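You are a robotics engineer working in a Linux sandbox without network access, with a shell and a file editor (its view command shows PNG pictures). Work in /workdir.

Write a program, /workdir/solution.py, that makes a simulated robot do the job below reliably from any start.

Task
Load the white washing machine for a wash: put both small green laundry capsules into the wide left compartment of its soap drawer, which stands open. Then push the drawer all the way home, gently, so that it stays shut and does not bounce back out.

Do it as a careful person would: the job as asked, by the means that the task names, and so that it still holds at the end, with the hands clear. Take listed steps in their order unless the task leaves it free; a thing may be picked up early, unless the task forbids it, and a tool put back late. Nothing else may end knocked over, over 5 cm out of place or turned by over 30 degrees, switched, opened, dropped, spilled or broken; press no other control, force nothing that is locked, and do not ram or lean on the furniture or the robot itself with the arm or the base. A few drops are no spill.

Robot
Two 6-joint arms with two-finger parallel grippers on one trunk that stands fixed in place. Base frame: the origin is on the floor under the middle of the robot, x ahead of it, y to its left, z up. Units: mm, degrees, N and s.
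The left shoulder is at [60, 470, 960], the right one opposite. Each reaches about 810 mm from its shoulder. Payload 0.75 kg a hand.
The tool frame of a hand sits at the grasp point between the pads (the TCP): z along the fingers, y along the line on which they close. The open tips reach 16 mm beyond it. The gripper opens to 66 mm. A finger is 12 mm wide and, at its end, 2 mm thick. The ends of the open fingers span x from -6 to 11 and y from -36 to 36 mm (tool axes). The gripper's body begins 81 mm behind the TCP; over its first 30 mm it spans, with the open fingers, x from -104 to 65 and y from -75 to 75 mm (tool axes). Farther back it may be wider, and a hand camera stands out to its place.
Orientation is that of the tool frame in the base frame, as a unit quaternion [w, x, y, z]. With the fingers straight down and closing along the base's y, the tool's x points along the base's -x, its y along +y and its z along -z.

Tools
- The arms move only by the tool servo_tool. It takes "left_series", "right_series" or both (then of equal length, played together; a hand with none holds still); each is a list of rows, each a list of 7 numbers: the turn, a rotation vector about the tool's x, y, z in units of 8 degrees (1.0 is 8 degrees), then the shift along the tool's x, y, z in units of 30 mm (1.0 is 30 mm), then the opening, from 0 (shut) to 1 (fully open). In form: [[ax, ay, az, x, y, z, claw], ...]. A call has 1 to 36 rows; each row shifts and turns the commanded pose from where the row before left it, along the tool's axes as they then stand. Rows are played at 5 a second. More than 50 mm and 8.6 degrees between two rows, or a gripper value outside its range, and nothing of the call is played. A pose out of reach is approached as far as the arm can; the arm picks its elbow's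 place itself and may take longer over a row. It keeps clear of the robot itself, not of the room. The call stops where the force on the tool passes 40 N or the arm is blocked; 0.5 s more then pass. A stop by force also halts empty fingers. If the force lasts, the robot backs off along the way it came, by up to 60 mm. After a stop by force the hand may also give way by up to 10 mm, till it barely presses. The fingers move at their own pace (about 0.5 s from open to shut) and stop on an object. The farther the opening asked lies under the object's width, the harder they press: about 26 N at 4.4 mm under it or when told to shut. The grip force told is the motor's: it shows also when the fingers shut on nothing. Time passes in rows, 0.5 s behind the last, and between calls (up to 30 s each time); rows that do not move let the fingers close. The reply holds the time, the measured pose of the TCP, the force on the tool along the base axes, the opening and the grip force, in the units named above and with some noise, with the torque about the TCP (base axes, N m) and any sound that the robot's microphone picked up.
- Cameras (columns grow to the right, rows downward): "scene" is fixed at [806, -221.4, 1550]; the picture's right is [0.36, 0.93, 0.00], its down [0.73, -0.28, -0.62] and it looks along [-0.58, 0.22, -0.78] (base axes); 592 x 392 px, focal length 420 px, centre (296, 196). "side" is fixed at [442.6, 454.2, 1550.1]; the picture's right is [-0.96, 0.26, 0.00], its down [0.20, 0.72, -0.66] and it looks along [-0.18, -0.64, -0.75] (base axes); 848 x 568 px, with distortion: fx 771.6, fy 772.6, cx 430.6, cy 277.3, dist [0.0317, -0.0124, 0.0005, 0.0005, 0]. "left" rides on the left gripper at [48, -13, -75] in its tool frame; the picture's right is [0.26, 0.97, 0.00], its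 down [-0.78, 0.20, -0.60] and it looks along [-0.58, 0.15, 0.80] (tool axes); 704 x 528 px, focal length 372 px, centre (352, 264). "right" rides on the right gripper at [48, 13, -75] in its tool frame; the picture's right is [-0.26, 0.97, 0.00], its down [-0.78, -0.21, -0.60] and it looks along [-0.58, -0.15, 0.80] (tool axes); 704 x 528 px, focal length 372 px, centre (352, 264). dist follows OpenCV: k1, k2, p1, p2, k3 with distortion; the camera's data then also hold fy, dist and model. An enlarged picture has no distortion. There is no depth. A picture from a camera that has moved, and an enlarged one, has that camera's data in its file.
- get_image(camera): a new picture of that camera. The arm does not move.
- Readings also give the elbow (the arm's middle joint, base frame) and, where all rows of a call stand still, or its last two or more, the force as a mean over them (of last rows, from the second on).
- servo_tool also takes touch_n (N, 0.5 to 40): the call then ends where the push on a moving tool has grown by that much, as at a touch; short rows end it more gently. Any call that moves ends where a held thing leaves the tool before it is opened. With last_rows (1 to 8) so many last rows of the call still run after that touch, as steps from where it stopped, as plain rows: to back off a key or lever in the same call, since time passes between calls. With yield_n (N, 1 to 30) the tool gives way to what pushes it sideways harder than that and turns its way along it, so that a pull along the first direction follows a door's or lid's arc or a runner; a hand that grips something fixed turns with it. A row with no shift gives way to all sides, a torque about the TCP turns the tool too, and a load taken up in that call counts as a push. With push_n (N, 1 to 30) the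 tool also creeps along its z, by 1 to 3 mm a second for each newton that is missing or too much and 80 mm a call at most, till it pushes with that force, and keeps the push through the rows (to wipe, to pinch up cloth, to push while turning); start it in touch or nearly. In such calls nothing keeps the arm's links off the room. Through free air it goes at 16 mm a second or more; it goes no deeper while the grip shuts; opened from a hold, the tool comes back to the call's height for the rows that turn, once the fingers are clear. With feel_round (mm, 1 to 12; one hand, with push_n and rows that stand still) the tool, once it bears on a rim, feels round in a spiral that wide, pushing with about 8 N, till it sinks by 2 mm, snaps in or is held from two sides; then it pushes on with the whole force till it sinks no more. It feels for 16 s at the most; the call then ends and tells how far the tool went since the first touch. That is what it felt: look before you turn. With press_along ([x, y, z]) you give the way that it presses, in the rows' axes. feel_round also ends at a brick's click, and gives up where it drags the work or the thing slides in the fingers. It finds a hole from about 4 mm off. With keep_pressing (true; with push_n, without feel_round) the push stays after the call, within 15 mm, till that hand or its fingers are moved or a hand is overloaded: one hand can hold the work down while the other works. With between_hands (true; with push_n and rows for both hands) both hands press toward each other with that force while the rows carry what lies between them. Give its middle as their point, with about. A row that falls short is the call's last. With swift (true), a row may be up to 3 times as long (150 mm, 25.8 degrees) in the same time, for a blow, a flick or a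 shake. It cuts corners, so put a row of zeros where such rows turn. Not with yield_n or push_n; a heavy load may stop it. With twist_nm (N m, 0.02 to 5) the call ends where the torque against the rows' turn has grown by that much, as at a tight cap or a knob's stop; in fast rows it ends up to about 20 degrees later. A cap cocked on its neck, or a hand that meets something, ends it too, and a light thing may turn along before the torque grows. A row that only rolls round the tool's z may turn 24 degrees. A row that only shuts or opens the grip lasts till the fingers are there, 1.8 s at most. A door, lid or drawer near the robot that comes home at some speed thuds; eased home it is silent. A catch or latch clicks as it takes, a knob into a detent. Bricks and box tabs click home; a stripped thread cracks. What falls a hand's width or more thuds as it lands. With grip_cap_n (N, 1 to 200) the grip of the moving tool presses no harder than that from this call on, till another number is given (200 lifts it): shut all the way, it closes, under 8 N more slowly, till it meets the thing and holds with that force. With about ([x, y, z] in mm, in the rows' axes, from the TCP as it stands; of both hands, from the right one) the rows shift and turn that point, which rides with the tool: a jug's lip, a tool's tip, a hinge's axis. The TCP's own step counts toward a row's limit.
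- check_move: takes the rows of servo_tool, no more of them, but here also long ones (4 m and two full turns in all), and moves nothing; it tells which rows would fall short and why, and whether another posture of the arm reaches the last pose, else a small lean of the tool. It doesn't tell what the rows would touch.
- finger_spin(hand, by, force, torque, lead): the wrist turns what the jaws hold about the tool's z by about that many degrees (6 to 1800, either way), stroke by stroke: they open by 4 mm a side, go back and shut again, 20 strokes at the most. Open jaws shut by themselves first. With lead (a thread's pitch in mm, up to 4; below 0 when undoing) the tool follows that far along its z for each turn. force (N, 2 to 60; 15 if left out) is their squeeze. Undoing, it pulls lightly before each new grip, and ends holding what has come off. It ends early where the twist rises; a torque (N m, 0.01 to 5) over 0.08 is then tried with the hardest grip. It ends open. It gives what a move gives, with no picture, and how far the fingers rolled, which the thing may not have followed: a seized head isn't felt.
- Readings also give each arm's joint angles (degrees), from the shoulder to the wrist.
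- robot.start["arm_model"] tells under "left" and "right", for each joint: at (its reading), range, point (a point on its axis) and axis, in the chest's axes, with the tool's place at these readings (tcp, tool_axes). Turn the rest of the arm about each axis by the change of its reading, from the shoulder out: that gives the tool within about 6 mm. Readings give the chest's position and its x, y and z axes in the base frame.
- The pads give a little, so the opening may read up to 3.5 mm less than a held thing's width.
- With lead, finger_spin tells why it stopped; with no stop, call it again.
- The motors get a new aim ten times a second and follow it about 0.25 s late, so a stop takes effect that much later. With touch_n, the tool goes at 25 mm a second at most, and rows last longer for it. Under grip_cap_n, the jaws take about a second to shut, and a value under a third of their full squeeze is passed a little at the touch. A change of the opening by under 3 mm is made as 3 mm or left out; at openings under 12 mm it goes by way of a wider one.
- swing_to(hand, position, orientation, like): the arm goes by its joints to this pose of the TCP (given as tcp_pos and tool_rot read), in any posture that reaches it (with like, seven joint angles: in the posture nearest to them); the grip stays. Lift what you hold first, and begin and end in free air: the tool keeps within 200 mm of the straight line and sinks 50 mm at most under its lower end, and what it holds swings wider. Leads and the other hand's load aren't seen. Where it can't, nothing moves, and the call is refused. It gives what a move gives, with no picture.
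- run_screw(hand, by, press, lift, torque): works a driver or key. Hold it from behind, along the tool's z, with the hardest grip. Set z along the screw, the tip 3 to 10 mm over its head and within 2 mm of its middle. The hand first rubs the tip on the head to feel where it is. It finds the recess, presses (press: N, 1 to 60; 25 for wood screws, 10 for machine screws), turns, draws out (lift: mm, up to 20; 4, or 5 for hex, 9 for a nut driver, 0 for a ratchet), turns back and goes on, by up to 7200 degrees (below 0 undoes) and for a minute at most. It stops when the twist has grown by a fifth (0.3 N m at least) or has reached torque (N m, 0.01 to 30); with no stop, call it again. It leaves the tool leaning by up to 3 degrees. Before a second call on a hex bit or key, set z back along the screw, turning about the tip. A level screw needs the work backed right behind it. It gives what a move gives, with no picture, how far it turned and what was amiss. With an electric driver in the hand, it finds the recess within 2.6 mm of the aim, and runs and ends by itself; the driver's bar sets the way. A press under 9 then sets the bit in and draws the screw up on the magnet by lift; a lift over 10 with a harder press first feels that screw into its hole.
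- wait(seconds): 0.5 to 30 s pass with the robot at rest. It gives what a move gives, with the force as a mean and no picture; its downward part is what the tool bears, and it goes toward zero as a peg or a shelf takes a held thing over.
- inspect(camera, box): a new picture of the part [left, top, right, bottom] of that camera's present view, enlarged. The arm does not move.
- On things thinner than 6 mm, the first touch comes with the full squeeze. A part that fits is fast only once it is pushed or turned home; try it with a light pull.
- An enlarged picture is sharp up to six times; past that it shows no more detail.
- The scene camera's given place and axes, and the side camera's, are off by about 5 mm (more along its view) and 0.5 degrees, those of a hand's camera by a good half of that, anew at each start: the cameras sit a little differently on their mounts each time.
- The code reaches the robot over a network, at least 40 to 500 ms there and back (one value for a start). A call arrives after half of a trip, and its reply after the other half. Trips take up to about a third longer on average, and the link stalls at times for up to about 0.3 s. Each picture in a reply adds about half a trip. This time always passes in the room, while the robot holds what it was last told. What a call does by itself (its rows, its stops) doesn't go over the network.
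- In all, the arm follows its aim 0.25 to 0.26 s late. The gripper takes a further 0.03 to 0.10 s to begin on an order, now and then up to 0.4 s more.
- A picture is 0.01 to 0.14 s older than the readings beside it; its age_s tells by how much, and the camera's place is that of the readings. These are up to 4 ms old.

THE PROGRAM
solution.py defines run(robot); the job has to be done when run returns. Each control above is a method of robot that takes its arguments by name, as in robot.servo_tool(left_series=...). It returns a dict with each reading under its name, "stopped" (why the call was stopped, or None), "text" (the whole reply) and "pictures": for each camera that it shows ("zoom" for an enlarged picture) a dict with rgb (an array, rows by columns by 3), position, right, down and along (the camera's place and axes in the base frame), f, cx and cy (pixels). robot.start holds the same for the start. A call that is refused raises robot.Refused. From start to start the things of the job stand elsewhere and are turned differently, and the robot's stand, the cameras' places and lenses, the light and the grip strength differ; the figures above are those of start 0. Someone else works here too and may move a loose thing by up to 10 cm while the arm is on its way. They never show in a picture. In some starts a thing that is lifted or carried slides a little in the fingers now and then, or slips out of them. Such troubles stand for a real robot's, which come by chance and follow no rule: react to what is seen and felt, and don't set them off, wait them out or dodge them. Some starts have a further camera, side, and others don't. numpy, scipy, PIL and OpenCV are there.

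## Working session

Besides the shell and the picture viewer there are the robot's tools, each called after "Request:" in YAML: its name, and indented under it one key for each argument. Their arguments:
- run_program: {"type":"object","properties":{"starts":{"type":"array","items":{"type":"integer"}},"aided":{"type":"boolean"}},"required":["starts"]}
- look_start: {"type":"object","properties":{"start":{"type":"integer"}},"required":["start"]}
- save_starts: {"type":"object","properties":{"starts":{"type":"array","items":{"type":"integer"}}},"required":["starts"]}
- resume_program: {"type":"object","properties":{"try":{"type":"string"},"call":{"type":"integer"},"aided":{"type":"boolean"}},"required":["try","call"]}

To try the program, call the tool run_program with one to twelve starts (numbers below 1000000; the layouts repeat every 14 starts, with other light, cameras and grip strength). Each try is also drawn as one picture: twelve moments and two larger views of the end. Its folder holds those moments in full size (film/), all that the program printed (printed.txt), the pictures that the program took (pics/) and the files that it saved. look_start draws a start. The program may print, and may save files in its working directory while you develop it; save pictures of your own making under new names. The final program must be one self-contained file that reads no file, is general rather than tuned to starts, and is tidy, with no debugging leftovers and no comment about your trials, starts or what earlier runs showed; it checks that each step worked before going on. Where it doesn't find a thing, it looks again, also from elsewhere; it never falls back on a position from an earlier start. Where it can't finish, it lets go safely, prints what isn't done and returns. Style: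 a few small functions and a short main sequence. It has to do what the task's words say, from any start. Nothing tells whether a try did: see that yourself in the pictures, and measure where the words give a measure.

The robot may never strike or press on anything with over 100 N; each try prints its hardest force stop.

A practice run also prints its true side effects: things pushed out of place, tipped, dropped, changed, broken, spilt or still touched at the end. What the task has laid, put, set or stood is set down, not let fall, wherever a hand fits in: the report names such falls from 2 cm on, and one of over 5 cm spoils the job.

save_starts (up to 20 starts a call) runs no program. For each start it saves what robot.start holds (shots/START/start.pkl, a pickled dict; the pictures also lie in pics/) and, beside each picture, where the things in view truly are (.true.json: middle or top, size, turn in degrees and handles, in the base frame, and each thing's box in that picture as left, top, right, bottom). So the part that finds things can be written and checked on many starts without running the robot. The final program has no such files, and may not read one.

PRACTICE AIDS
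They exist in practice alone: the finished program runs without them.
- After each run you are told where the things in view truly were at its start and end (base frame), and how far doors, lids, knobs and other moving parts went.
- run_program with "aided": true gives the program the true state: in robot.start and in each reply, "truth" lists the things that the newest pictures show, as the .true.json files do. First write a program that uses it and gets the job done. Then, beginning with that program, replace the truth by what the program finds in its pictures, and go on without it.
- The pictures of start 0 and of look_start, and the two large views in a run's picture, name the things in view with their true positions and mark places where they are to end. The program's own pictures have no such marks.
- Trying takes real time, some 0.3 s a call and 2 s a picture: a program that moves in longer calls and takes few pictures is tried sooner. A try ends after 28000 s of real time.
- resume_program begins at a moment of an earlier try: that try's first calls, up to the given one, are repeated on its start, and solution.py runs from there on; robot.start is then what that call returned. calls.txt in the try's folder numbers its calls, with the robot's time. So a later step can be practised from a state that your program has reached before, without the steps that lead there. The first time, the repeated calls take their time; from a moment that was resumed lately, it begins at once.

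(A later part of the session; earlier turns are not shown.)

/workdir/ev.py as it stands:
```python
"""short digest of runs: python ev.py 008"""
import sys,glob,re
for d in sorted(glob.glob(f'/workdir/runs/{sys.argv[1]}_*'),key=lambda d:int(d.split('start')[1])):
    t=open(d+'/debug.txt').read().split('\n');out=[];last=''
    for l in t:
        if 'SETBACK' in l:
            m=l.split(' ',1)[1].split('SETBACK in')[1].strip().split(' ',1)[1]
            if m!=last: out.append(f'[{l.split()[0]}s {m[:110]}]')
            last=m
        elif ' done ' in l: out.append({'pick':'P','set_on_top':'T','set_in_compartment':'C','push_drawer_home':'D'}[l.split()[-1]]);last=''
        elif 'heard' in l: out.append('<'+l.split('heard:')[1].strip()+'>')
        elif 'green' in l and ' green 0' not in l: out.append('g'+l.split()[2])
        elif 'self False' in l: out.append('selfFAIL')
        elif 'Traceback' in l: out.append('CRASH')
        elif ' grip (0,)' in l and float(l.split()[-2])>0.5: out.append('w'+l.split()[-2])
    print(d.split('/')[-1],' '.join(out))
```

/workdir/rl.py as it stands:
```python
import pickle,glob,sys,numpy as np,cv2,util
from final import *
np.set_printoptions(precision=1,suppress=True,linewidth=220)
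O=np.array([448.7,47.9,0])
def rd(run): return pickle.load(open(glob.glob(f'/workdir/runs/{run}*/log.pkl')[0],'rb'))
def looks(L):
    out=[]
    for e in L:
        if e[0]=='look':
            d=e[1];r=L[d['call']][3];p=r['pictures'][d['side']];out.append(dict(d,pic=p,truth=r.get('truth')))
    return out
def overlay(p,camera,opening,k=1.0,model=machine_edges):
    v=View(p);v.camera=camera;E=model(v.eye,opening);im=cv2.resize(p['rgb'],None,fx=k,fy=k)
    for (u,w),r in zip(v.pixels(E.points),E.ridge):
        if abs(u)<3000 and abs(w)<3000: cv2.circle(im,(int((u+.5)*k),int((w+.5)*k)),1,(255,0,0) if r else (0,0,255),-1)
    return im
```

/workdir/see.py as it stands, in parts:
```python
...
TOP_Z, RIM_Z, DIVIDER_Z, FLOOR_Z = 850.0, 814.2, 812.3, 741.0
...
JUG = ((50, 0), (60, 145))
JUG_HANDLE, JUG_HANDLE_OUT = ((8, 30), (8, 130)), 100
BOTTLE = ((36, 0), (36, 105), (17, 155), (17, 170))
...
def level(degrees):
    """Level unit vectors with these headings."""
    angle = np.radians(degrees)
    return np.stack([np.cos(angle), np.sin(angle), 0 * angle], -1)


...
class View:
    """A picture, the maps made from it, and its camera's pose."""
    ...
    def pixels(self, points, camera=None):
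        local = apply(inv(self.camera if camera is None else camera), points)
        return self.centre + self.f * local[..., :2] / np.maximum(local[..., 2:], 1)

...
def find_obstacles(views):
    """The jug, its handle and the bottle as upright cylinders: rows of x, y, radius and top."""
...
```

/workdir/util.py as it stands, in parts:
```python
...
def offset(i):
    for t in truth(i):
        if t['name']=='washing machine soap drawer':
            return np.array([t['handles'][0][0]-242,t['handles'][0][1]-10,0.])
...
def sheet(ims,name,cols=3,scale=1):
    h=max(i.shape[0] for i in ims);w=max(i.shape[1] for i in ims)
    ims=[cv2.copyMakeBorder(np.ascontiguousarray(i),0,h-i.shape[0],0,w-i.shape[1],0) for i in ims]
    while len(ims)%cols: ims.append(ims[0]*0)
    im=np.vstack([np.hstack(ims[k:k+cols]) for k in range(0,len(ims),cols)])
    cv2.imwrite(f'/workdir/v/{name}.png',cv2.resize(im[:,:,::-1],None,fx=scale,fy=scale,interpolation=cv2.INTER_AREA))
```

Request:
run_program:
  starts: [1,2,4,5,6,9]
  aided: true

```text
start 1: the program ran to its end; ended at 328 s after 138 calls; force stops 0; side effects: none; picture: runs/008_start1/film.png
truly, at the start (base frame, mm): laundry capsule middle [618.0, -63.0, 859.0], turned -19.0 degrees; washing machine soap drawer inside top [420.0, 99.0, 741.0], turned -90.0 degrees; laundry capsule middle [570.0, -185.0, 859.0], turned 60.0 degrees; washing machine soap drawer middle [397.0, 55.0, 770.0], slid to 180.0 (shut 0.0, open 200.0); washing machine program dial middle [486.0, -125.0, 776.0], turned to 0.0 degrees (shut 0.0, open 315.0); washing machine power button middle [494.0, -280.0, 760.0], slid to -0.0 (shut 0.0, open 2.0); monday lid middle [421.0, -479.0, 857.0], turned to -0.0 degrees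 (shut 0.0, open 100.0); tumble dryer start button middle [474.0, 245.0, 760.0], slid to -0.0 (shut 0.0, open 2.0); tuesday lid middle [421.0, -510.0, 857.0], turned to -0.0 degrees (shut 0.0, open 100.0); powder scale tare button middle [574.0, 325.0, 869.0], slid to -0.0 (shut 0.0, open 2.0); open detergent bottle middle [720.0, -250.0, 935.0], turned -90.0 degrees
truly, at the end (base frame, mm): laundry capsule middle [568.0, 102.0, 750.0], turned -96.0 degrees; laundry capsule middle [621.0, 104.0, 750.0], turned 4.0 degrees; washing machine soap drawer middle [577.0, 55.0, 770.0], slid to 0.0 (shut 0.0, open 200.0); monday lid middle [421.0, -479.0, 857.0], turned to -0.0 degrees (shut 0.0, open 100.0); tuesday lid middle [421.0, -510.0, 857.0], turned to -0.0 degrees (shut 0.0, open 100.0); wednesday lid middle [421.0, -541.0, 857.0], turned to -0.0 degrees (shut 0.0, open 100.0); thursday lid middle [421.0, -572.0, 857.0], turned to -0.0 degrees (shut 0.0, open 100.0); pill organiser middle [425.0, -572.0, 845.0], turned -90.0 degrees; friday lid middle [421.0, -603.0, 857.0], turned to -0.0 degrees (shut 0.0, open 100.0); powder scale tare button middle [574.0, 325.0, 869.0], slid to -0.0 (shut 0.0, open 2.0); saturday lid middle [421.0, -634.0, 857.0], turned to -0.0 degrees (shut 0.0, open 100.0); calcium tablet middle [526.0, -530.0, 842.0], turned -90.0 degrees; calcium tablet middle [515.0, -559.0, 842.0], turned -90.0 degrees; washing machine start button middle [494.0, -385.0, 760.0], slid to -0.0 (shut 0.0, open 2.0); pill dish middle [535.0, -550.0, 842.0], turned -90.0 degrees; sunday lid middle [421.0, -665.0, 857.0], turned to -0.0 degrees (shut 0.0, open 100.0)
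truly, parts that move: washing machine soap drawer slides from 0 (shut) to 200 (open) mm: 180 at the start, -0 to 180 on the way, 0 at the end; washing machine program dial turns from 0 (shut) to 315 (open) degrees: 0 at the start, 0 to 0 on the way, 0 at the end; washing machine power button slides from 0 (shut) to 2 (open) mm: -0 at the start, -0 to -0 on the way, -0 at the end; monday lid turns from 0 (shut) to 100 (open) degrees: -0 at the start, -0 to -0 on the way, -0 at the end; tumble dryer start button slides from 0 (shut) to 2 (open) mm: -0 at the start, -0 to -0 on the way, -0 at the end; tuesday lid turns from 0 (shut) to 100 (open) degrees: -0 at the start, -0 to -0 on the way, -0 at the end; powder scale tare button slides from 0 (shut) to 2 (open) mm: -0 at the start, -0 to -0 on the way, -0 at the end; wednesday lid turns from 0 (shut) to 100 (open) degrees: -0 at the start, -0 to -0 on the way, -0 at the end

start 2: the program ran to its end; ended at 156 s after 75 calls; force stops 0; side effects: none; picture: runs/008_start2/film.png
truly, at the start (base frame, mm): laundry capsule middle [675.0, -134.0, 859.0], turned -11.0 degrees; washing machine soap drawer inside top [370.0, -51.0, 741.0], turned -90.0 degrees; laundry capsule middle [546.0, -303.0, 859.0], turned -86.0 degrees; washing machine soap drawer middle [347.0, -94.0, 770.0], slid to 180.0 (shut 0.0, open 200.0); powder scale tare button middle [524.0, 175.0, 869.0], slid to -0.0 (shut 0.0, open 2.0); tumble dryer start button middle [424.0, 95.0, 760.0], slid to -0.0 (shut 0.0, open 2.0); washing machine program dial middle [436.0, -275.0, 776.0], turned to 0.0 degrees (shut 0.0, open 315.0); tumble dryer power button middle [424.0, 200.0, 760.0], slid to -0.0 (shut 0.0, open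 2.0); open detergent bottle middle [670.0, -400.0, 935.0], turned -90.0 degrees; washing machine power button middle [444.0, -430.0, 760.0], slid to -0.0 (shut 0.0, open 2.0); monday lid middle [371.0, -629.0, 857.0], turned to -0.0 degrees (shut 0.0, open 100.0); washing machine start button middle [444.0, -535.0, 760.0], slid to -0.0 (shut 0.0, open 2.0); powder scale middle [610.0, 230.0, 859.0], turned -90.0 degrees; tuesday lid middle [371.0, -660.0, 857.0], turned to -0.0 degrees (shut 0.0, open 100.0); wednesday lid middle [371.0, -691.0, 857.0], turned to -0.0 degrees (shut 0.0, open 100.0); calcium tablet middle [476.0, -680.0, 842.0], turned -90.0 degrees
truly, at the end (base frame, mm): laundry capsule middle [517.0, -55.0, 750.0], turned 88.0 degrees; washing machine soap drawer middle [527.0, -94.0, 770.0], slid to -0.0 (shut 0.0, open 200.0); tumble dryer program dial middle [416.0, 355.0, 776.0], turned to 0.0 degrees (shut 0.0, open 315.0); washing machine program dial middle [436.0, -275.0, 776.0], turned to 0.0 degrees (shut 0.0, open 315.0); monday lid middle [371.0, -629.0, 857.0], turned to -0.0 degrees (shut 0.0, open 100.0); washing machine power button middle [444.0, -430.0, 760.0], slid to -0.0 (shut 0.0, open 2.0); tuesday lid middle [371.0, -660.0, 857.0], turned to -0.0 degrees (shut 0.0, open 100.0); powder scale tare button middle [524.0, 175.0, 869.0], slid to -0.0 (shut 0.0, open 2.0); washing machine start button middle [444.0, -535.0, 760.0], slid to -0.0 (shut 0.0, open 2.0); tumble dryer power button middle [424.0, 200.0, 760.0], slid to -0.0 (shut 0.0, open 2.0); washing powder tub middle [610.0, 510.0, 905.0], turned -90.0 degrees; wednesday lid middle [371.0, -691.0, 857.0], turned to -0.0 degrees (shut 0.0, open 100.0); tumble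 dryer water tank middle [498.0, 538.0, 768.0], slid to 0.0 (shut 0.0, open 200.0); open detergent bottle middle [670.0, -400.0, 935.0], turned -90.0 degrees; powder scale middle [610.0, 230.0, 859.0], turned -90.0 degrees; thursday lid middle [371.0, -722.0, 857.0], turned to -0.0 degrees (shut 0.0, open 100.0)
truly, parts that move: washing machine soap drawer slides from 0 (shut) to 200 (open) mm: 180 at the start, -0 to 180 on the way, -0 at the end; powder scale tare button slides from 0 (shut) to 2 (open) mm: -0 at the start, -0 to -0 on the way, -0 at the end; tumble dryer start button slides from 0 (shut) to 2 (open) mm: -0 at the start, -0 to -0 on the way, -0 at the end; washing machine program dial turns from 0 (shut) to 315 (open) degrees: 0 at the start, 0 to 0 on the way, 0 at the end; tumble dryer power button slides from 0 (shut) to 2 (open) mm: -0 at the start, -0 to -0 on the way, -0 at the end; washing machine power button slides from 0 (shut) to 2 (open) mm: -0 at the start, -0 to -0 on the way, -0 at the end; monday lid turns from 0 (shut) to 100 (open) degrees: -0 at the start, -0 to -0 on the way, -0 at the end; washing machine start button slides from 0 (shut) to 2 (open) mm: -0 at the start, -0 to -0 on the way, -0 at the end

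start 4: the program ran to its end; ended at 214 s after 110 calls; force stops 0; side effects: none; picture: runs/008_start4/film.png
truly, at the start (base frame, mm): laundry capsule middle [632.0, 83.0, 859.0], turned 101.0 degrees; washing machine soap drawer inside top [370.0, 99.0, 741.0], turned -90.0 degrees; laundry capsule middle [594.0, -138.0, 859.0], turned -28.0 degrees; washing machine soap drawer middle [347.0, 56.0, 770.0], slid to 180.0 (shut 0.0, open 200.0); washing machine program dial middle [436.0, -125.0, 776.0], turned to 0.0 degrees (shut 0.0, open 315.0); powder scale tare button middle [524.0, 325.0, 869.0], slid to -0.0 (shut 0.0, open 2.0); tumble dryer start button middle [424.0, 245.0, 760.0], slid to -0.0 (shut 0.0, open 2.0); washing machine power button middle [444.0, -280.0, 760.0], slid to -0.0 (shut 0.0, open 2.0); tumble dryer power button middle [424.0, 350.0, 760.0], slid to -0.0 (shut 0.0, open 2.0); powder scale middle [610.0, 380.0, 859.0], turned -90.0 degrees; open detergent bottle middle [670.0, -250.0, 935.0], turned -90.0 degrees; washing machine start button middle [444.0, -385.0, 760.0], slid to -0.0 (shut 0.0, open 2.0); tumble dryer program dial middle [416.0, 505.0, 776.0], turned to 0.0 degrees (shut 0.0, open 315.0); monday lid middle [371.0, -479.0, 857.0], turned to -0.0 degrees (shut 0.0, open 100.0); measuring jug middle [750.0, 3.0, 922.0], turned -90.0 degrees
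truly, at the end (base frame, mm): laundry capsule middle [575.0, 108.0, 750.0], turned 3.0 degrees; laundry capsule middle [522.0, 107.0, 750.0], turned -107.0 degrees; washing machine soap drawer middle [527.0, 56.0, 770.0], slid to -0.0 (shut 0.0, open 200.0); monday lid middle [371.0, -479.0, 857.0], turned to -0.0 degrees (shut 0.0, open 100.0); tuesday lid middle [371.0, -510.0, 857.0], turned to -0.0 degrees (shut 0.0, open 100.0); wednesday lid middle [371.0, -541.0, 857.0], turned to -0.0 degrees (shut 0.0, open 100.0); thursday lid middle [371.0, -572.0, 857.0], turned to -0.0 degrees (shut 0.0, open 100.0); pill organiser middle [375.0, -572.0, 845.0], turned -90.0 degrees; powder scale tare button middle [524.0, 325.0, 869.0], slid to -0.0 (shut 0.0, open 2.0); friday lid middle [371.0, -603.0, 857.0], turned to -0.0 degrees (shut 0.0, open 100.0); calcium tablet middle [465.0, -559.0, 842.0], turned -90.0 degrees; saturday lid middle [371.0, -634.0, 857.0], turned to -0.0 degrees (shut 0.0, open 100.0); washing machine start button middle [444.0, -385.0, 760.0], slid to -0.0 (shut 0.0, open 2.0); pill dish middle [485.0, -550.0, 842.0], turned -90.0 degrees; washing machine power button middle [444.0, -280.0, 760.0], slid to -0.0 (shut 0.0, open 2.0); sunday lid middle [371.0, -665.0, 857.0], turned to -0.0 degrees (shut 0.0, open 100.0)
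truly, parts that move: washing machine soap drawer slides from 0 (shut) to 200 (open) mm: 180 at the start, -0 to 180 on the way, -0 at the end; washing machine program dial turns from 0 (shut) to 315 (open) degrees: 0 at the start, 0 to 0 on the way, 0 at the end; powder scale tare button slides from 0 (shut) to 2 (open) mm: -0 at the start, -0 to -0 on the way, -0 at the end; tumble dryer start button slides from 0 (shut) to 2 (open) mm: -0 at the start, -0 to -0 on the way, -0 at the end; washing machine power button slides from 0 (shut) to 2 (open) mm: -0 at the start, -0 to -0 on the way, -0 at the end; tumble dryer power button slides from 0 (shut) to 2 (open) mm: -0 at the start, -0 to -0 on the way, -0 at the end; washing machine start button slides from 0 (shut) to 2 (open) mm: -0 at the start, -0 to -0 on the way, -0 at the end; tumble dryer program dial turns from 0 (shut) to 315 (open) degrees: 0 at the start, 0 to 0 on the way, 0 at the end

start 5: the program ran to its end; ended at 225 s after 112 calls; force stops 0; side effects: none; picture: runs/008_start5/film.png
truly, at the start (base frame, mm): laundry capsule middle [603.0, 121.0, 859.0], turned -175.0 degrees; washing machine soap drawer inside top [370.0, 149.0, 741.0], turned -90.0 degrees; laundry capsule middle [555.0, -99.0, 859.0], turned 17.0 degrees; washing machine soap drawer middle [347.0, 105.0, 770.0], slid to 180.0 (shut 0.0, open 200.0); washing machine program dial middle [436.0, -75.0, 776.0], turned to 0.0 degrees (shut 0.0, open 315.0); washing machine power button middle [444.0, -230.0, 760.0], slid to -0.0 (shut 0.0, open 2.0); measuring jug middle [672.0, -10.0, 922.0], turned -90.0 degrees; open detergent bottle middle [670.0, -200.0, 935.0], turned -90.0 degrees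; powder scale tare button middle [524.0, 375.0, 869.0], slid to -0.0 (shut 0.0, open 2.0); tumble dryer start button middle [424.0, 295.0, 760.0], slid to -0.0 (shut 0.0, open 2.0); washing machine start button middle [444.0, -335.0, 760.0], slid to -0.0 (shut 0.0, open 2.0); monday lid middle [371.0, -429.0, 857.0], turned to -0.0 degrees (shut 0.0, open 100.0); tumble dryer power button middle [424.0, 400.0, 760.0], slid to -0.0 (shut 0.0, open 2.0); tuesday lid middle [371.0, -460.0, 857.0], turned to -0.0 degrees (shut 0.0, open 100.0)
truly, at the end (base frame, mm): laundry capsule middle [575.0, 153.0, 750.0], turned 94.0 degrees; laundry capsule middle [518.0, 150.0, 750.0], turned -1.0 degrees; washing machine soap drawer middle [527.0, 105.0, 770.0], slid to 0.0 (shut 0.0, open 200.0); monday lid middle [371.0, -429.0, 857.0], turned to -0.0 degrees (shut 0.0, open 100.0); tuesday lid middle [371.0, -460.0, 857.0], turned to -0.0 degrees (shut 0.0, open 100.0); wednesday lid middle [371.0, -491.0, 857.0], turned to -0.0 degrees (shut 0.0, open 100.0); thursday lid middle [371.0, -522.0, 857.0], turned to -0.0 degrees (shut 0.0, open 100.0); pill organiser middle [375.0, -522.0, 845.0], turned -90.0 degrees; friday lid middle [371.0, -553.0, 857.0], turned to -0.0 degrees (shut 0.0, open 100.0); powder scale tare button middle [524.0, 375.0, 869.0], slid to -0.0 (shut 0.0, open 2.0); saturday lid middle [371.0, -584.0, 857.0], turned to -0.0 degrees (shut 0.0, open 100.0); pill dish middle [485.0, -500.0, 842.0], turned -90.0 degrees; sunday lid middle [371.0, -615.0, 857.0], turned to -0.0 degrees (shut 0.0, open 100.0); washing machine start button middle [444.0, -335.0, 760.0], slid to -0.0 (shut 0.0, open 2.0); washing machine power button middle [444.0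, -230.0, 760.0], slid to -0.0 (shut 0.0, open 2.0); powder scale middle [610.0, 430.0, 859.0], turned -90.0 degrees
truly, parts that move: washing machine soap drawer slides from 0 (shut) to 200 (open) mm: 180 at the start, -0 to 180 on the way, 0 at the end; washing machine program dial turns from 0 (shut) to 315 (open) degrees: 0 at the start, 0 to 0 on the way, 0 at the end; washing machine power button slides from 0 (shut) to 2 (open) mm: -0 at the start, -0 to -0 on the way, -0 at the end; powder scale tare button slides from 0 (shut) to 2 (open) mm: -0 at the start, -0 to -0 on the way, -0 at the end; tumble dryer start button slides from 0 (shut) to 2 (open) mm: -0 at the start, -0 to -0 on the way, -0 at the end; washing machine start button slides from 0 (shut) to 2 (open) mm: -0 at the start, -0 to -0 on the way, -0 at the end; monday lid turns from 0 (shut) to 100 (open) degrees: -0 at the start, -0 to -0 on the way, -0 at the end; tumble dryer power button slides from 0 (shut) to 2 (open) mm: -0 at the start, -0 to -0 on the way, -0 at the end

start 6: the program ran to its end; ended at 239 s after 111 calls; force stops 1, the hardest at 40 N; side effects: none; picture: runs/008_start6/film.png
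truly, at the start (base frame, mm): laundry capsule middle [615.0, 102.0, 859.0], turned 132.0 degrees; washing machine soap drawer inside top [370.0, 99.0, 741.0], turned -90.0 degrees; laundry capsule middle [559.0, -95.0, 859.0], turned 1.0 degrees; washing machine soap drawer middle [347.0, 55.0, 770.0], slid to 180.0 (shut 0.0, open 200.0); powder scale tare button middle [524.0, 325.0, 869.0], slid to -0.0 (shut 0.0, open 2.0); washing machine program dial middle [436.0, -125.0, 776.0], turned to 0.0 degrees (shut 0.0, open 315.0); tumble dryer start button middle [424.0, 245.0, 760.0], slid to -0.0 (shut 0.0, open 2.0); tumble dryer power button middle [424.0, 350.0, 760.0], slid to -0.0 (shut 0.0, open 2.0); measuring jug middle [674.0, -60.0, 922.0], turned -90.0 degrees; powder scale middle [610.0, 380.0, 859.0], turned -90.0 degrees
truly, at the end (base frame, mm): laundry capsule middle [575.0, 109.0, 750.0], turned 90.0 degrees; laundry capsule middle [519.0, 101.0, 750.0], turned -5.0 degrees; washing machine soap drawer middle [527.0, 55.0, 770.0], slid to 0.0 (shut 0.0, open 200.0); monday lid middle [371.0, -479.0, 857.0], turned to -0.0 degrees (shut 0.0, open 100.0); tuesday lid middle [371.0, -510.0, 857.0], turned to -0.0 degrees (shut 0.0, open 100.0); wednesday lid middle [371.0, -541.0, 857.0], turned to -0.0 degrees (shut 0.0, open 100.0); thursday lid middle [371.0, -572.0, 857.0], turned to -0.0 degrees (shut 0.0, open 100.0); pill organiser middle [375.0, -572.0, 845.0], turned -90.0 degrees; powder scale tare button middle [524.0, 325.0, 869.0], slid to -0.0 (shut 0.0, open 2.0); friday lid middle [371.0, -603.0, 857.0], turned to -0.0 degrees (shut 0.0, open 100.0); calcium tablet middle [465.0, -559.0, 842.0], turned -90.0 degrees; tumble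 dryer program dial middle [416.0, 505.0, 776.0], turned to 0.0 degrees (shut 0.0, open 315.0); saturday lid middle [371.0, -634.0, 857.0], turned to -0.0 degrees (shut 0.0, open 100.0); washing machine start button middle [444.0, -385.0, 760.0], slid to -0.0 (shut 0.0, open 2.0); pill dish middle [485.0, -550.0, 842.0], turned -90.0 degrees; vitamin tablet middle [505.0, -542.0, 842.0], turned -90.0 degrees
truly, parts that move: washing machine soap drawer slides from 0 (shut) to 200 (open) mm: 180 at the start, -0 to 180 on the way, 0 at the end; powder scale tare button slides from 0 (shut) to 2 (open) mm: -0 at the start, -0 to -0 on the way, -0 at the end; washing machine program dial turns from 0 (shut) to 315 (open) degrees: 0 at the start, 0 to 0 on the way, 0 at the end; tumble dryer start button slides from 0 (shut) to 2 (open) mm: -0 at the start, -0 to -0 on the way, -0 at the end; tumble dryer power button slides from 0 (shut) to 2 (open) mm: -0 at the start, -0 to -0 on the way, -0 at the end; tumble dryer program dial turns from 0 (shut) to 315 (open) degrees: 0 at the start, 0 to 0 on the way, 0 at the end; monday lid turns from 0 (shut) to 100 (open) degrees: -0 at the start, -0 to -0 on the way, -0 at the end; tuesday lid turns from 0 (shut) to 100 (open) degrees: -0 at the start, -0 to -0 on the way, -0 at the end

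start 9: the program ran to its end; ended at 184 s after 79 calls; force stops 0; side effects: none; picture: runs/008_start9/film.png
truly, at the start (base frame, mm): laundry capsule middle [704.0, 248.0, 859.0], turned 133.0 degrees; washing machine soap drawer inside top [370.0, 249.0, 741.0], turned -90.0 degrees; laundry capsule middle [664.0, 68.0, 859.0], turned -110.0 degrees; washing machine soap drawer middle [347.0, 206.0, 770.0], slid to 180.0 (shut 0.0, open 200.0); washing machine program dial middle [436.0, 25.0, 776.0], turned to 0.0 degrees (shut 0.0, open 315.0); washing machine power button middle [444.0, -130.0, 760.0], slid to -0.0 (shut 0.0, open 2.0); powder scale tare button middle [524.0, 475.0, 869.0], slid to -0.0 (shut 0.0, open 2.0); tumble dryer start button middle [424.0, 395.0, 760.0], slid to -0.0 (shut 0.0, open 2.0); open detergent bottle middle [670.0, -100.0, 935.0], turned -90.0 degrees; washing machine start button middle [444.0, -235.0, 760.0], slid to -0.0 (shut 0.0, open 2.0); monday lid middle [371.0, -329.0, 857.0], turned to -0.0 degrees (shut 0.0, open 100.0); tumble dryer power button middle [424.0, 500.0, 760.0], slid to -0.0 (shut 0.0, open 2.0); tuesday lid middle [371.0, -360.0, 857.0], turned to -0.0 degrees (shut 0.0, open 100.0); wednesday lid middle [371.0, -391.0, 857.0], turned to -0.0 degrees (shut 0.0, open 100.0); powder scale middle [610.0, 530.0, 859.0], turned -90.0 degrees; calcium tablet middle [476.0, -380.0, 842.0], turned -90.0 degrees
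truly, at the end (base frame, mm): laundry capsule middle [569.0, 252.0, 750.0], turned 90.0 degrees; laundry capsule middle [517.0, 253.0, 750.0], turned 179.0 degrees; washing machine soap drawer middle [527.0, 206.0, 770.0], slid to -0.0 (shut 0.0, open 200.0); wednesday lid middle [371.0, -391.0, 857.0], turned to -0.0 degrees (shut 0.0, open 100.0); tuesday lid middle [371.0, -360.0, 857.0], turned to -0.0 degrees (shut 0.0, open 100.0); thursday lid middle [371.0, -422.0, 857.0], turned to -0.0 degrees (shut 0.0, open 100.0); monday lid middle [371.0, -329.0, 857.0], turned to -0.0 degrees (shut 0.0, open 100.0); friday lid middle [371.0, -453.0, 857.0], turned to -0.0 degrees (shut 0.0, open 100.0); pill organiser middle [375.0, -422.0, 845.0], turned -90.0 degrees; saturday lid middle [371.0, -484.0, 857.0], turned to -0.0 degrees (shut 0.0, open 100.0); sunday lid middle [371.0, -515.0, 857.0], turned to -0.0 degrees (shut 0.0, open 100.0); calcium tablet middle [465.0, -409.0, 842.0], turned -90.0 degrees; calcium tablet middle [476.0, -380.0, 842.0], turned -90.0 degrees; pill dish middle [485.0, -400.0, 842.0], turned -90.0 degrees; vitamin tablet middle [494.0, -420.0, 842.0], turned -90.0 degrees; vitamin tablet middle [505.0, -391.0, 842.0], turned -90.0 degrees
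truly, parts that move: washing machine soap drawer slides from 0 (shut) to 200 (open) mm: 180 at the start, -0 to 180 on the way, -0 at the end; washing machine program dial turns from 0 (shut) to 315 (open) degrees: 0 at the start, 0 to 0 on the way, 0 at the end; washing machine power button slides from 0 (shut) to 2 (open) mm: -0 at the start, -0 to -0 on the way, -0 at the end; powder scale tare button slides from 0 (shut) to 2 (open) mm: -0 at the start, -0 to -0 on the way, -0 at the end; tumble dryer start button slides from 0 (shut) to 2 (open) mm: -0 at the start, -0 to -0 on the way, -0 at the end; washing machine start button slides from 0 (shut) to 2 (open) mm: -0 at the start, -0 to -0 on the way, -0 at the end; monday lid turns from 0 (shut) to 100 (open) degrees: -0 at the start, -0 to -0 on the way, -0 at the end; tumble dryer power button slides from 0 (shut) to 2 (open) mm: -0 at the start, -0 to -0 on the way, -0 at the end
```

```bash
cd /workdir && python ev.py 008
```

```text
008_start1 w32.2 P T w36.0 P C g1164 w37.0 P T g1160 w30.6 P C g2324 <click> D
008_start2 w36.7 P selfFAIL C g808 w34.3 P C g1520 <click> D
008_start4 w33.8 P C g1112 w33.6 P T g1104 w30.8 P C g2220 <click> D
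008_start5 w32.2 P C g1308 w32.2 P T g1300 w35.1 P C g2636 <click> D
008_start6 w33.2 P C g1108 w31.8 P T g1104 w34.3 P C g2220 <click> [222.4s the left arm was stopped (stopped in row 3 (left hand): the force on the tool passed its limit at 40 N (the re] D
008_start9 w30.8 P C g1224 w36.5 P C g2456 <click> D
```

```bash
cd /workdir
sed 's/ q \[.*//' runs/008_start2/debug.txt | grep -v "caps\|grip" | sed -n '4,60p' | cut -c1-135 | grep "self\|green\|plan\|770\."; python -c "
from rl import *
s,L=rd('008_start2');K=looks(L)
F=[k for k in K if 'fitted' in k]
sel=[F[0],F[3],F[4],F[7],F[8],K[-2]]
util.sheet([overlay(k['pic'],k['camera'],180 if k is not K[-2] else 0) for k in sel],'a',3,.75)"
```

```text
  14.4   self True [  0.4   0.5  -0.   -5.3   1.    1.6   0.6   4.7 179.3] shift [ 4.6  3.1 -7.8] support [121 122 122 196 195 179 146 
  14.4   green 0 
  19.2   self True [  0.8   0.2   0.4  -5.4   1.1   1.9   3.1   5.6 179.7] shift [-0.7  1.9 -0.6] support [151 151 151]
  22.5   self True [  1.    0.1   0.4  -5.4   1.    2.    3.5   5.3 179.6] shift [-0.   0.6  0.1] support [69 69 70]
  22.5   plan r [  99.7 -252.7  855.6] 0.2 head 6.2 tilt 26.0 stretch 431.7
  22.5   plan r [226.5 -84.5 857.5] 3.7 head -3.8 tilt 46.0 stretch 574.4
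  22.5   plan l [  99.7 -252.7  855.6] inf
  22.5   plan l [226.5 -84.5 857.5] inf
  22.5   plan r [  99.7 -252.7  855.6] 0.2 head 6.2 tilt 26.0 stretch 431.7
  26.9   plan r [  97.9 -253.2  856.6] 0.1 head 6.2 tilt 26.0 stretch 430.2
  28.9   plan r [  97.5 -253.2  857.3] 0.2 head 6.2 tilt 26.0 stretch 429.9
  45.5   self False [  1.    0.1   0.4  -5.4   1.    2.    3.5   5.3 179.6] shift [0. 0. 0.] support [44 44 44]
  51.5 #25 r to [-62.   8. 770.] err [-0.2 -3.6 -2.5] [-0.5  0.5 -0.4] F [-5. -7.  5.] w 33.9
  52.8 #26 r to [-62.   8. 770.] err [2.6 1.9 1.4] [ 0.4 -0.4 -0.1] F [-1. -2. -2.] w 33.9
  63.4   self True [  1.    0.1   0.6  -5.6   1.    2.2   4.4   5.1 179.5] shift [ 0.6 -0.9 -0.2] support [188 187 188]
  63.4   green 808 [-59.8   1.3 753. ]
  67.5   self True [  1.1   0.    0.6  -5.5   1.    2.2   4.8   5.1 179.5] shift [-0.2  0.6  0. ] support [153 153 153]
  70.9   self True [  1.3  -0.    0.7  -5.5   0.9   2.2   5.2   4.9 179.5] shift [-0.2  0.5 -0.1] support [72 72 72]
  70.9   plan r [226.5 -84.8 857.4] 3.5 head -7.8 tilt 46.0 stretch 580.0
  70.9   plan l [226.5 -84.8 857.4] inf
  70.9   plan r [226.5 -84.8 857.4] 3.5 head -7.8 tilt 46.0 stretch 580.0
  76.7   plan r [230.1 -82.8 857.4] 3.4 head -3.8 tilt 46.0 stretch 577.1
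  78.6   plan r [229.5 -82.7 858. ] 4.0 head -3.7 tilt 46.0 stretch 576.6
  94.4   self True [  1.1   0.1   0.7  -5.5   0.8   2.2   5.3   4.9 179.4] shift [ 0.9 -0.6 -1. ] support [46 46 46]
 100.5 #50 r to [-105.    8.  770.] err [-0.9 -1.2  0. ] [-0.3  0.2 -0. ] F [-3. -6.  9.] w 30.0
```

View /workdir/v/a.png

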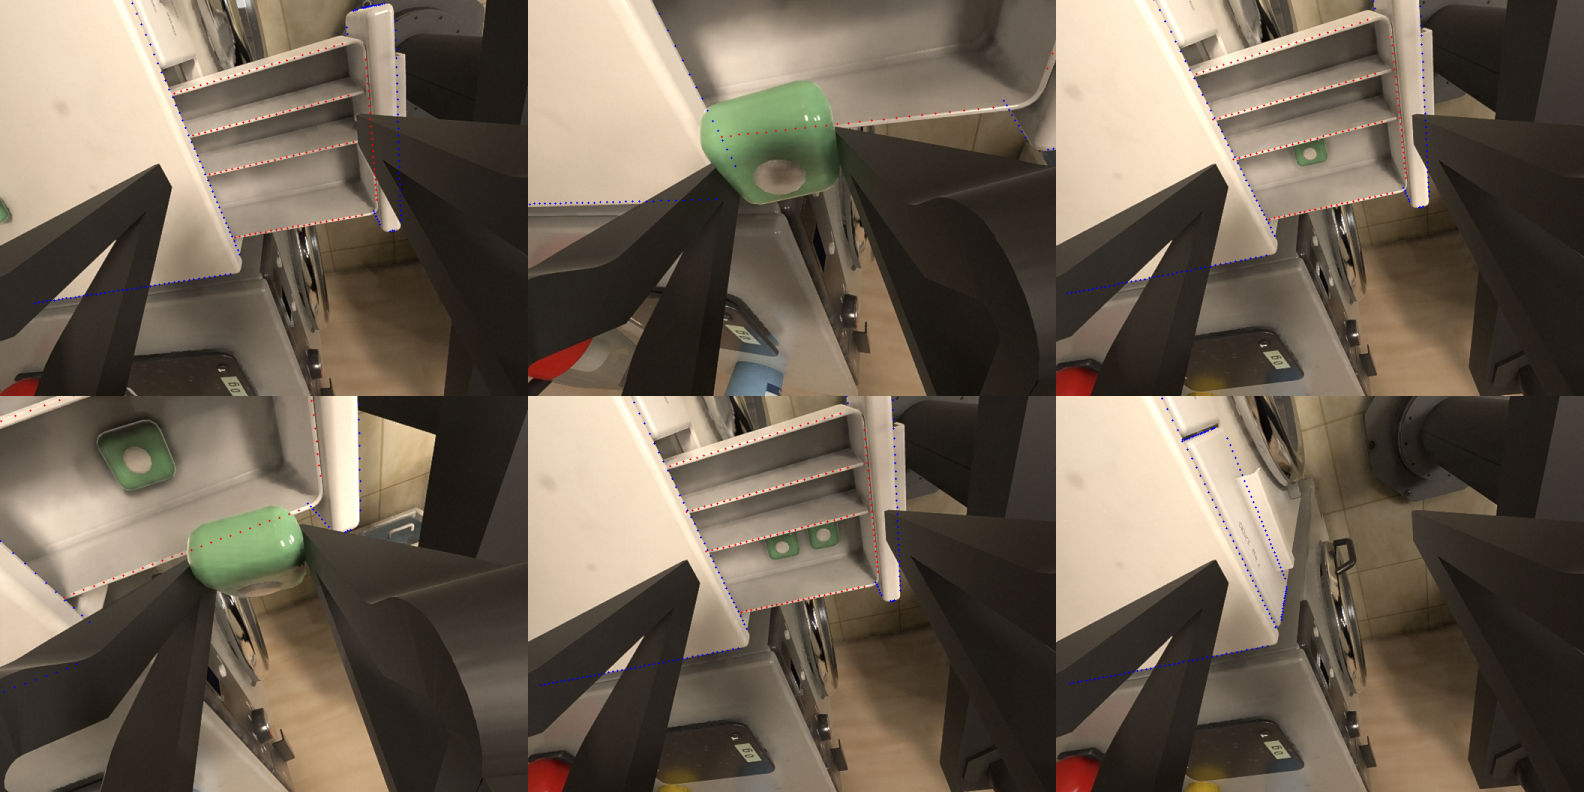

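```bash
cd /workdir && cat > t9.py <<'E'
from rl import *
import time
def surveys(pat):
    for d in sorted(glob.glob(f'runs/{pat}')):
        i=int(d.split('start')[1]);s,L=rd(d[5:]);o=O+util.offset(i%14);T={}
        for e in L:
            if e[0]=='call':
                for t in e[3].get('truth',[]): T.setdefault(t['name'],t)
        for e in L:
            if e[0]=='survey':
                vs=[]
                for cam,p,hand in e[1]:
                    v=View(p);v.camera=cam;v.hand=hand;v.pic=p;vs.append(v)
                yield i,vs,{k:np.array(T[n]['centre'])-o for k,n in(('jug','measuring jug'),('bottle','open detergent bottle')) if n in T},T
def draw(v,outline,at,im,col):
    for r,h in outline:
        for u,w in v.pixels(np.array([*at[:2],TOP_Z+h])+r*level(np.arange(0,360,6))):
            if abs(u)<3000 and abs(w)<3000: cv2.circle(im,(int(u+.5),int(w+.5)),1,col,-1)
if __name__=='__main__':
  ims=[];seen=set()
  for i,vs,t,T in surveys(sys.argv[1]):
    out=f'{i}'
    for sel in (vs,[v for v in vs if 'dist' not in v.pic]):
        r=find_obstacles(sel);h=r[2,:2]-r[1,:2]
        out+=f" | b {r[0,:2]-t.get('bottle',np.zeros(3))[:2]} j {r[1,:2]-t.get('jug',np.zeros(3))[:2]} h {np.degrees(np.arctan2(h[1],h[0])):.0f}"
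    print(out,t.get('jug'),T.get('measuring jug',{}).get('size'))
    if i in(5,) and i not in seen:
        seen.add(i)
        for v in vs:
            im=v.pic['rgb'].copy();draw(v,JUG,t['jug']+[0,24,0],im,(255,0,0));draw(v,BOTTLE,t['bottle'],im,(0,0,255));draw(v,JUG_HANDLE,t['jug']+[0,-76,0],im,(255,128,0));ims.append(im[:528,:704])
  util.sheet(ims,'a',2,1)
E
python t9.py '008*'
```

```text
1 | b [-1.3 -5.1] j [3.7 5.9] h 171 | b [178.7  74.9] j [3.7 5.9] h 171 [ 301.3 -203.9  922. ] [173.0, 120.0, 145.0]
1 | b [-6.3 -0.1] j [-1.3 20.9] h 42 | b [ 83.7 174.9] j [-6.3 10.9] h 48 [ 301.3 -203.9  922. ] [173.0, 120.0, 145.0]
1 | b [ 3.7 -5.1] j [ 3.7 10.9] h 6 | b [183.7  54.9] j [3.7 5.9] h 9 [ 301.3 -203.9  922. ] [173.0, 120.0, 145.0]
1 | b [-1.3 -5.1] j [3.7 5.9] h -69 | b [178.7  74.9] j [3.7 5.9] h -69 [ 301.3 -203.9  922. ] [173.0, 120.0, 145.0]
1 | b [-6.3 -0.1] j [ 3.7 20.9] h 45 | b [268.7 -55.1] j [ 3.7 15.9] h 48 [ 301.3 -203.9  922. ] [173.0, 120.0, 145.0]
1 | b [-1.3 -5.1] j [ 3.7 10.9] h 6 | b [-161.3  239.9] j [3.7 5.9] h 9 [ 301.3 -203.9  922. ] [173.0, 120.0, 145.0]
2 | b [ 3.7 -0.1] j [ 6.7 14.9] h 48 | b [ 3.7 -5.1] j [ 6.7 14.9] h 48 [ 383.3 -157.9  922. ] [173.0, 120.0, 145.0]
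2 | b [ 3.7 -5.1] j [ 6.7 14.9] h 48 | b [ 3.7 -5.1] j [ 6.7 14.9] h 48 [ 383.3 -157.9  922. ] [173.0, 120.0, 145.0]
4 | b [  8.7 -15.1] j [3.7 6.9] h -51 | b [  8.7 -15.1] j [3.7 6.9] h -51 [301.3 -94.9 922. ] [173.0, 120.0, 145.0]
4 | b [  8.7 -20.1] j [3.7 6.9] h -51 | b [  8.7 -20.1] j [8.7 6.9] h -54 [301.3 -94.9 922. ] [173.0, 120.0, 145.0]
4 | b [  8.7 -20.1] j [-1.3  6.9] h 66 | b [  8.7 -20.1] j [-1.3  6.9] h 66 [301.3 -94.9 922. ] [173.0, 120.0, 145.0]
4 | b [  8.7 -20.1] j [3.7 6.9] h -51 | b [  8.7 -20.1] j [8.7 6.9] h -54 [301.3 -94.9 922. ] [173.0, 120.0, 145.0]
5 | b [-1.3 -0.1] j [ 6.7 14.9] h -93 | b [-1.3 -0.1] j [ 6.7 14.9] h 90 [ 223.3 -157.9  922. ] [173.0, 120.0, 145.0]
5 | b [-6.3  9.9] j [ 1.7 14.9] h -84 | b [-6.3  4.9] j [ 1.7 14.9] h -66 [ 223.3 -157.9  922. ] [173.0, 120.0, 145.0]
5 | b [13.7  4.9] j [ 1.7 19.9] h -90 | b [13.7  4.9] j [ 1.7 24.9] h -27 [ 223.3 -157.9  922. ] [173.0, 120.0, 145.0]
5 | b [-6.3  4.9] j [ 1.7 14.9] h -84 | b [-6.3  4.9] j [ 1.7 14.9] h -66 [ 223.3 -157.9  922. ] [173.0, 120.0, 145.0]
6 | b [ 3.7 -0.1] j [-0.3  9.9] h -72 | b [ 3.7 -5.1] j [-0.3  9.9] h -72 [ 225.3 -157.9  922. ] [173.0, 120.0, 145.0]
6 | b [  8.7 -10.1] j [4.7 9.9] h 123 | b [  8.7 -10.1] j [4.7 9.9] h 123 [ 225.3 -157.9  922. ] [173.0, 120.0, 145.0]
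6 | b [-1.3 -5.1] j [-0.3  9.9] h 60 | b [-1.3 -5.1] j [-0.3  9.9] h 60 [ 225.3 -157.9  922. ] [173.0, 120.0, 145.0]
6 | b [ 3.7 -5.1] j [-0.3  9.9] h -75 | b [ 3.7 -5.1] j [-0.3  9.9] h -72 [ 225.3 -157.9  922. ] [173.0, 120.0, 145.0]
9 | b [-1.3 -5.1] j [ 1.7 14.9] h -87 | b [ 8.7 -0.1] j [ 6.7 14.9] h 18 [ 353.3 -157.9  922. ] [173.0, 120.0, 145.0]
9 | b [ 3.7 -0.1] j [ 1.7 14.9] h -87 | b [ 3.7 -0.1] j [ 6.7 14.9] h 18 [ 353.3 -157.9  922. ] [173.0, 120.0, 145.0]
```

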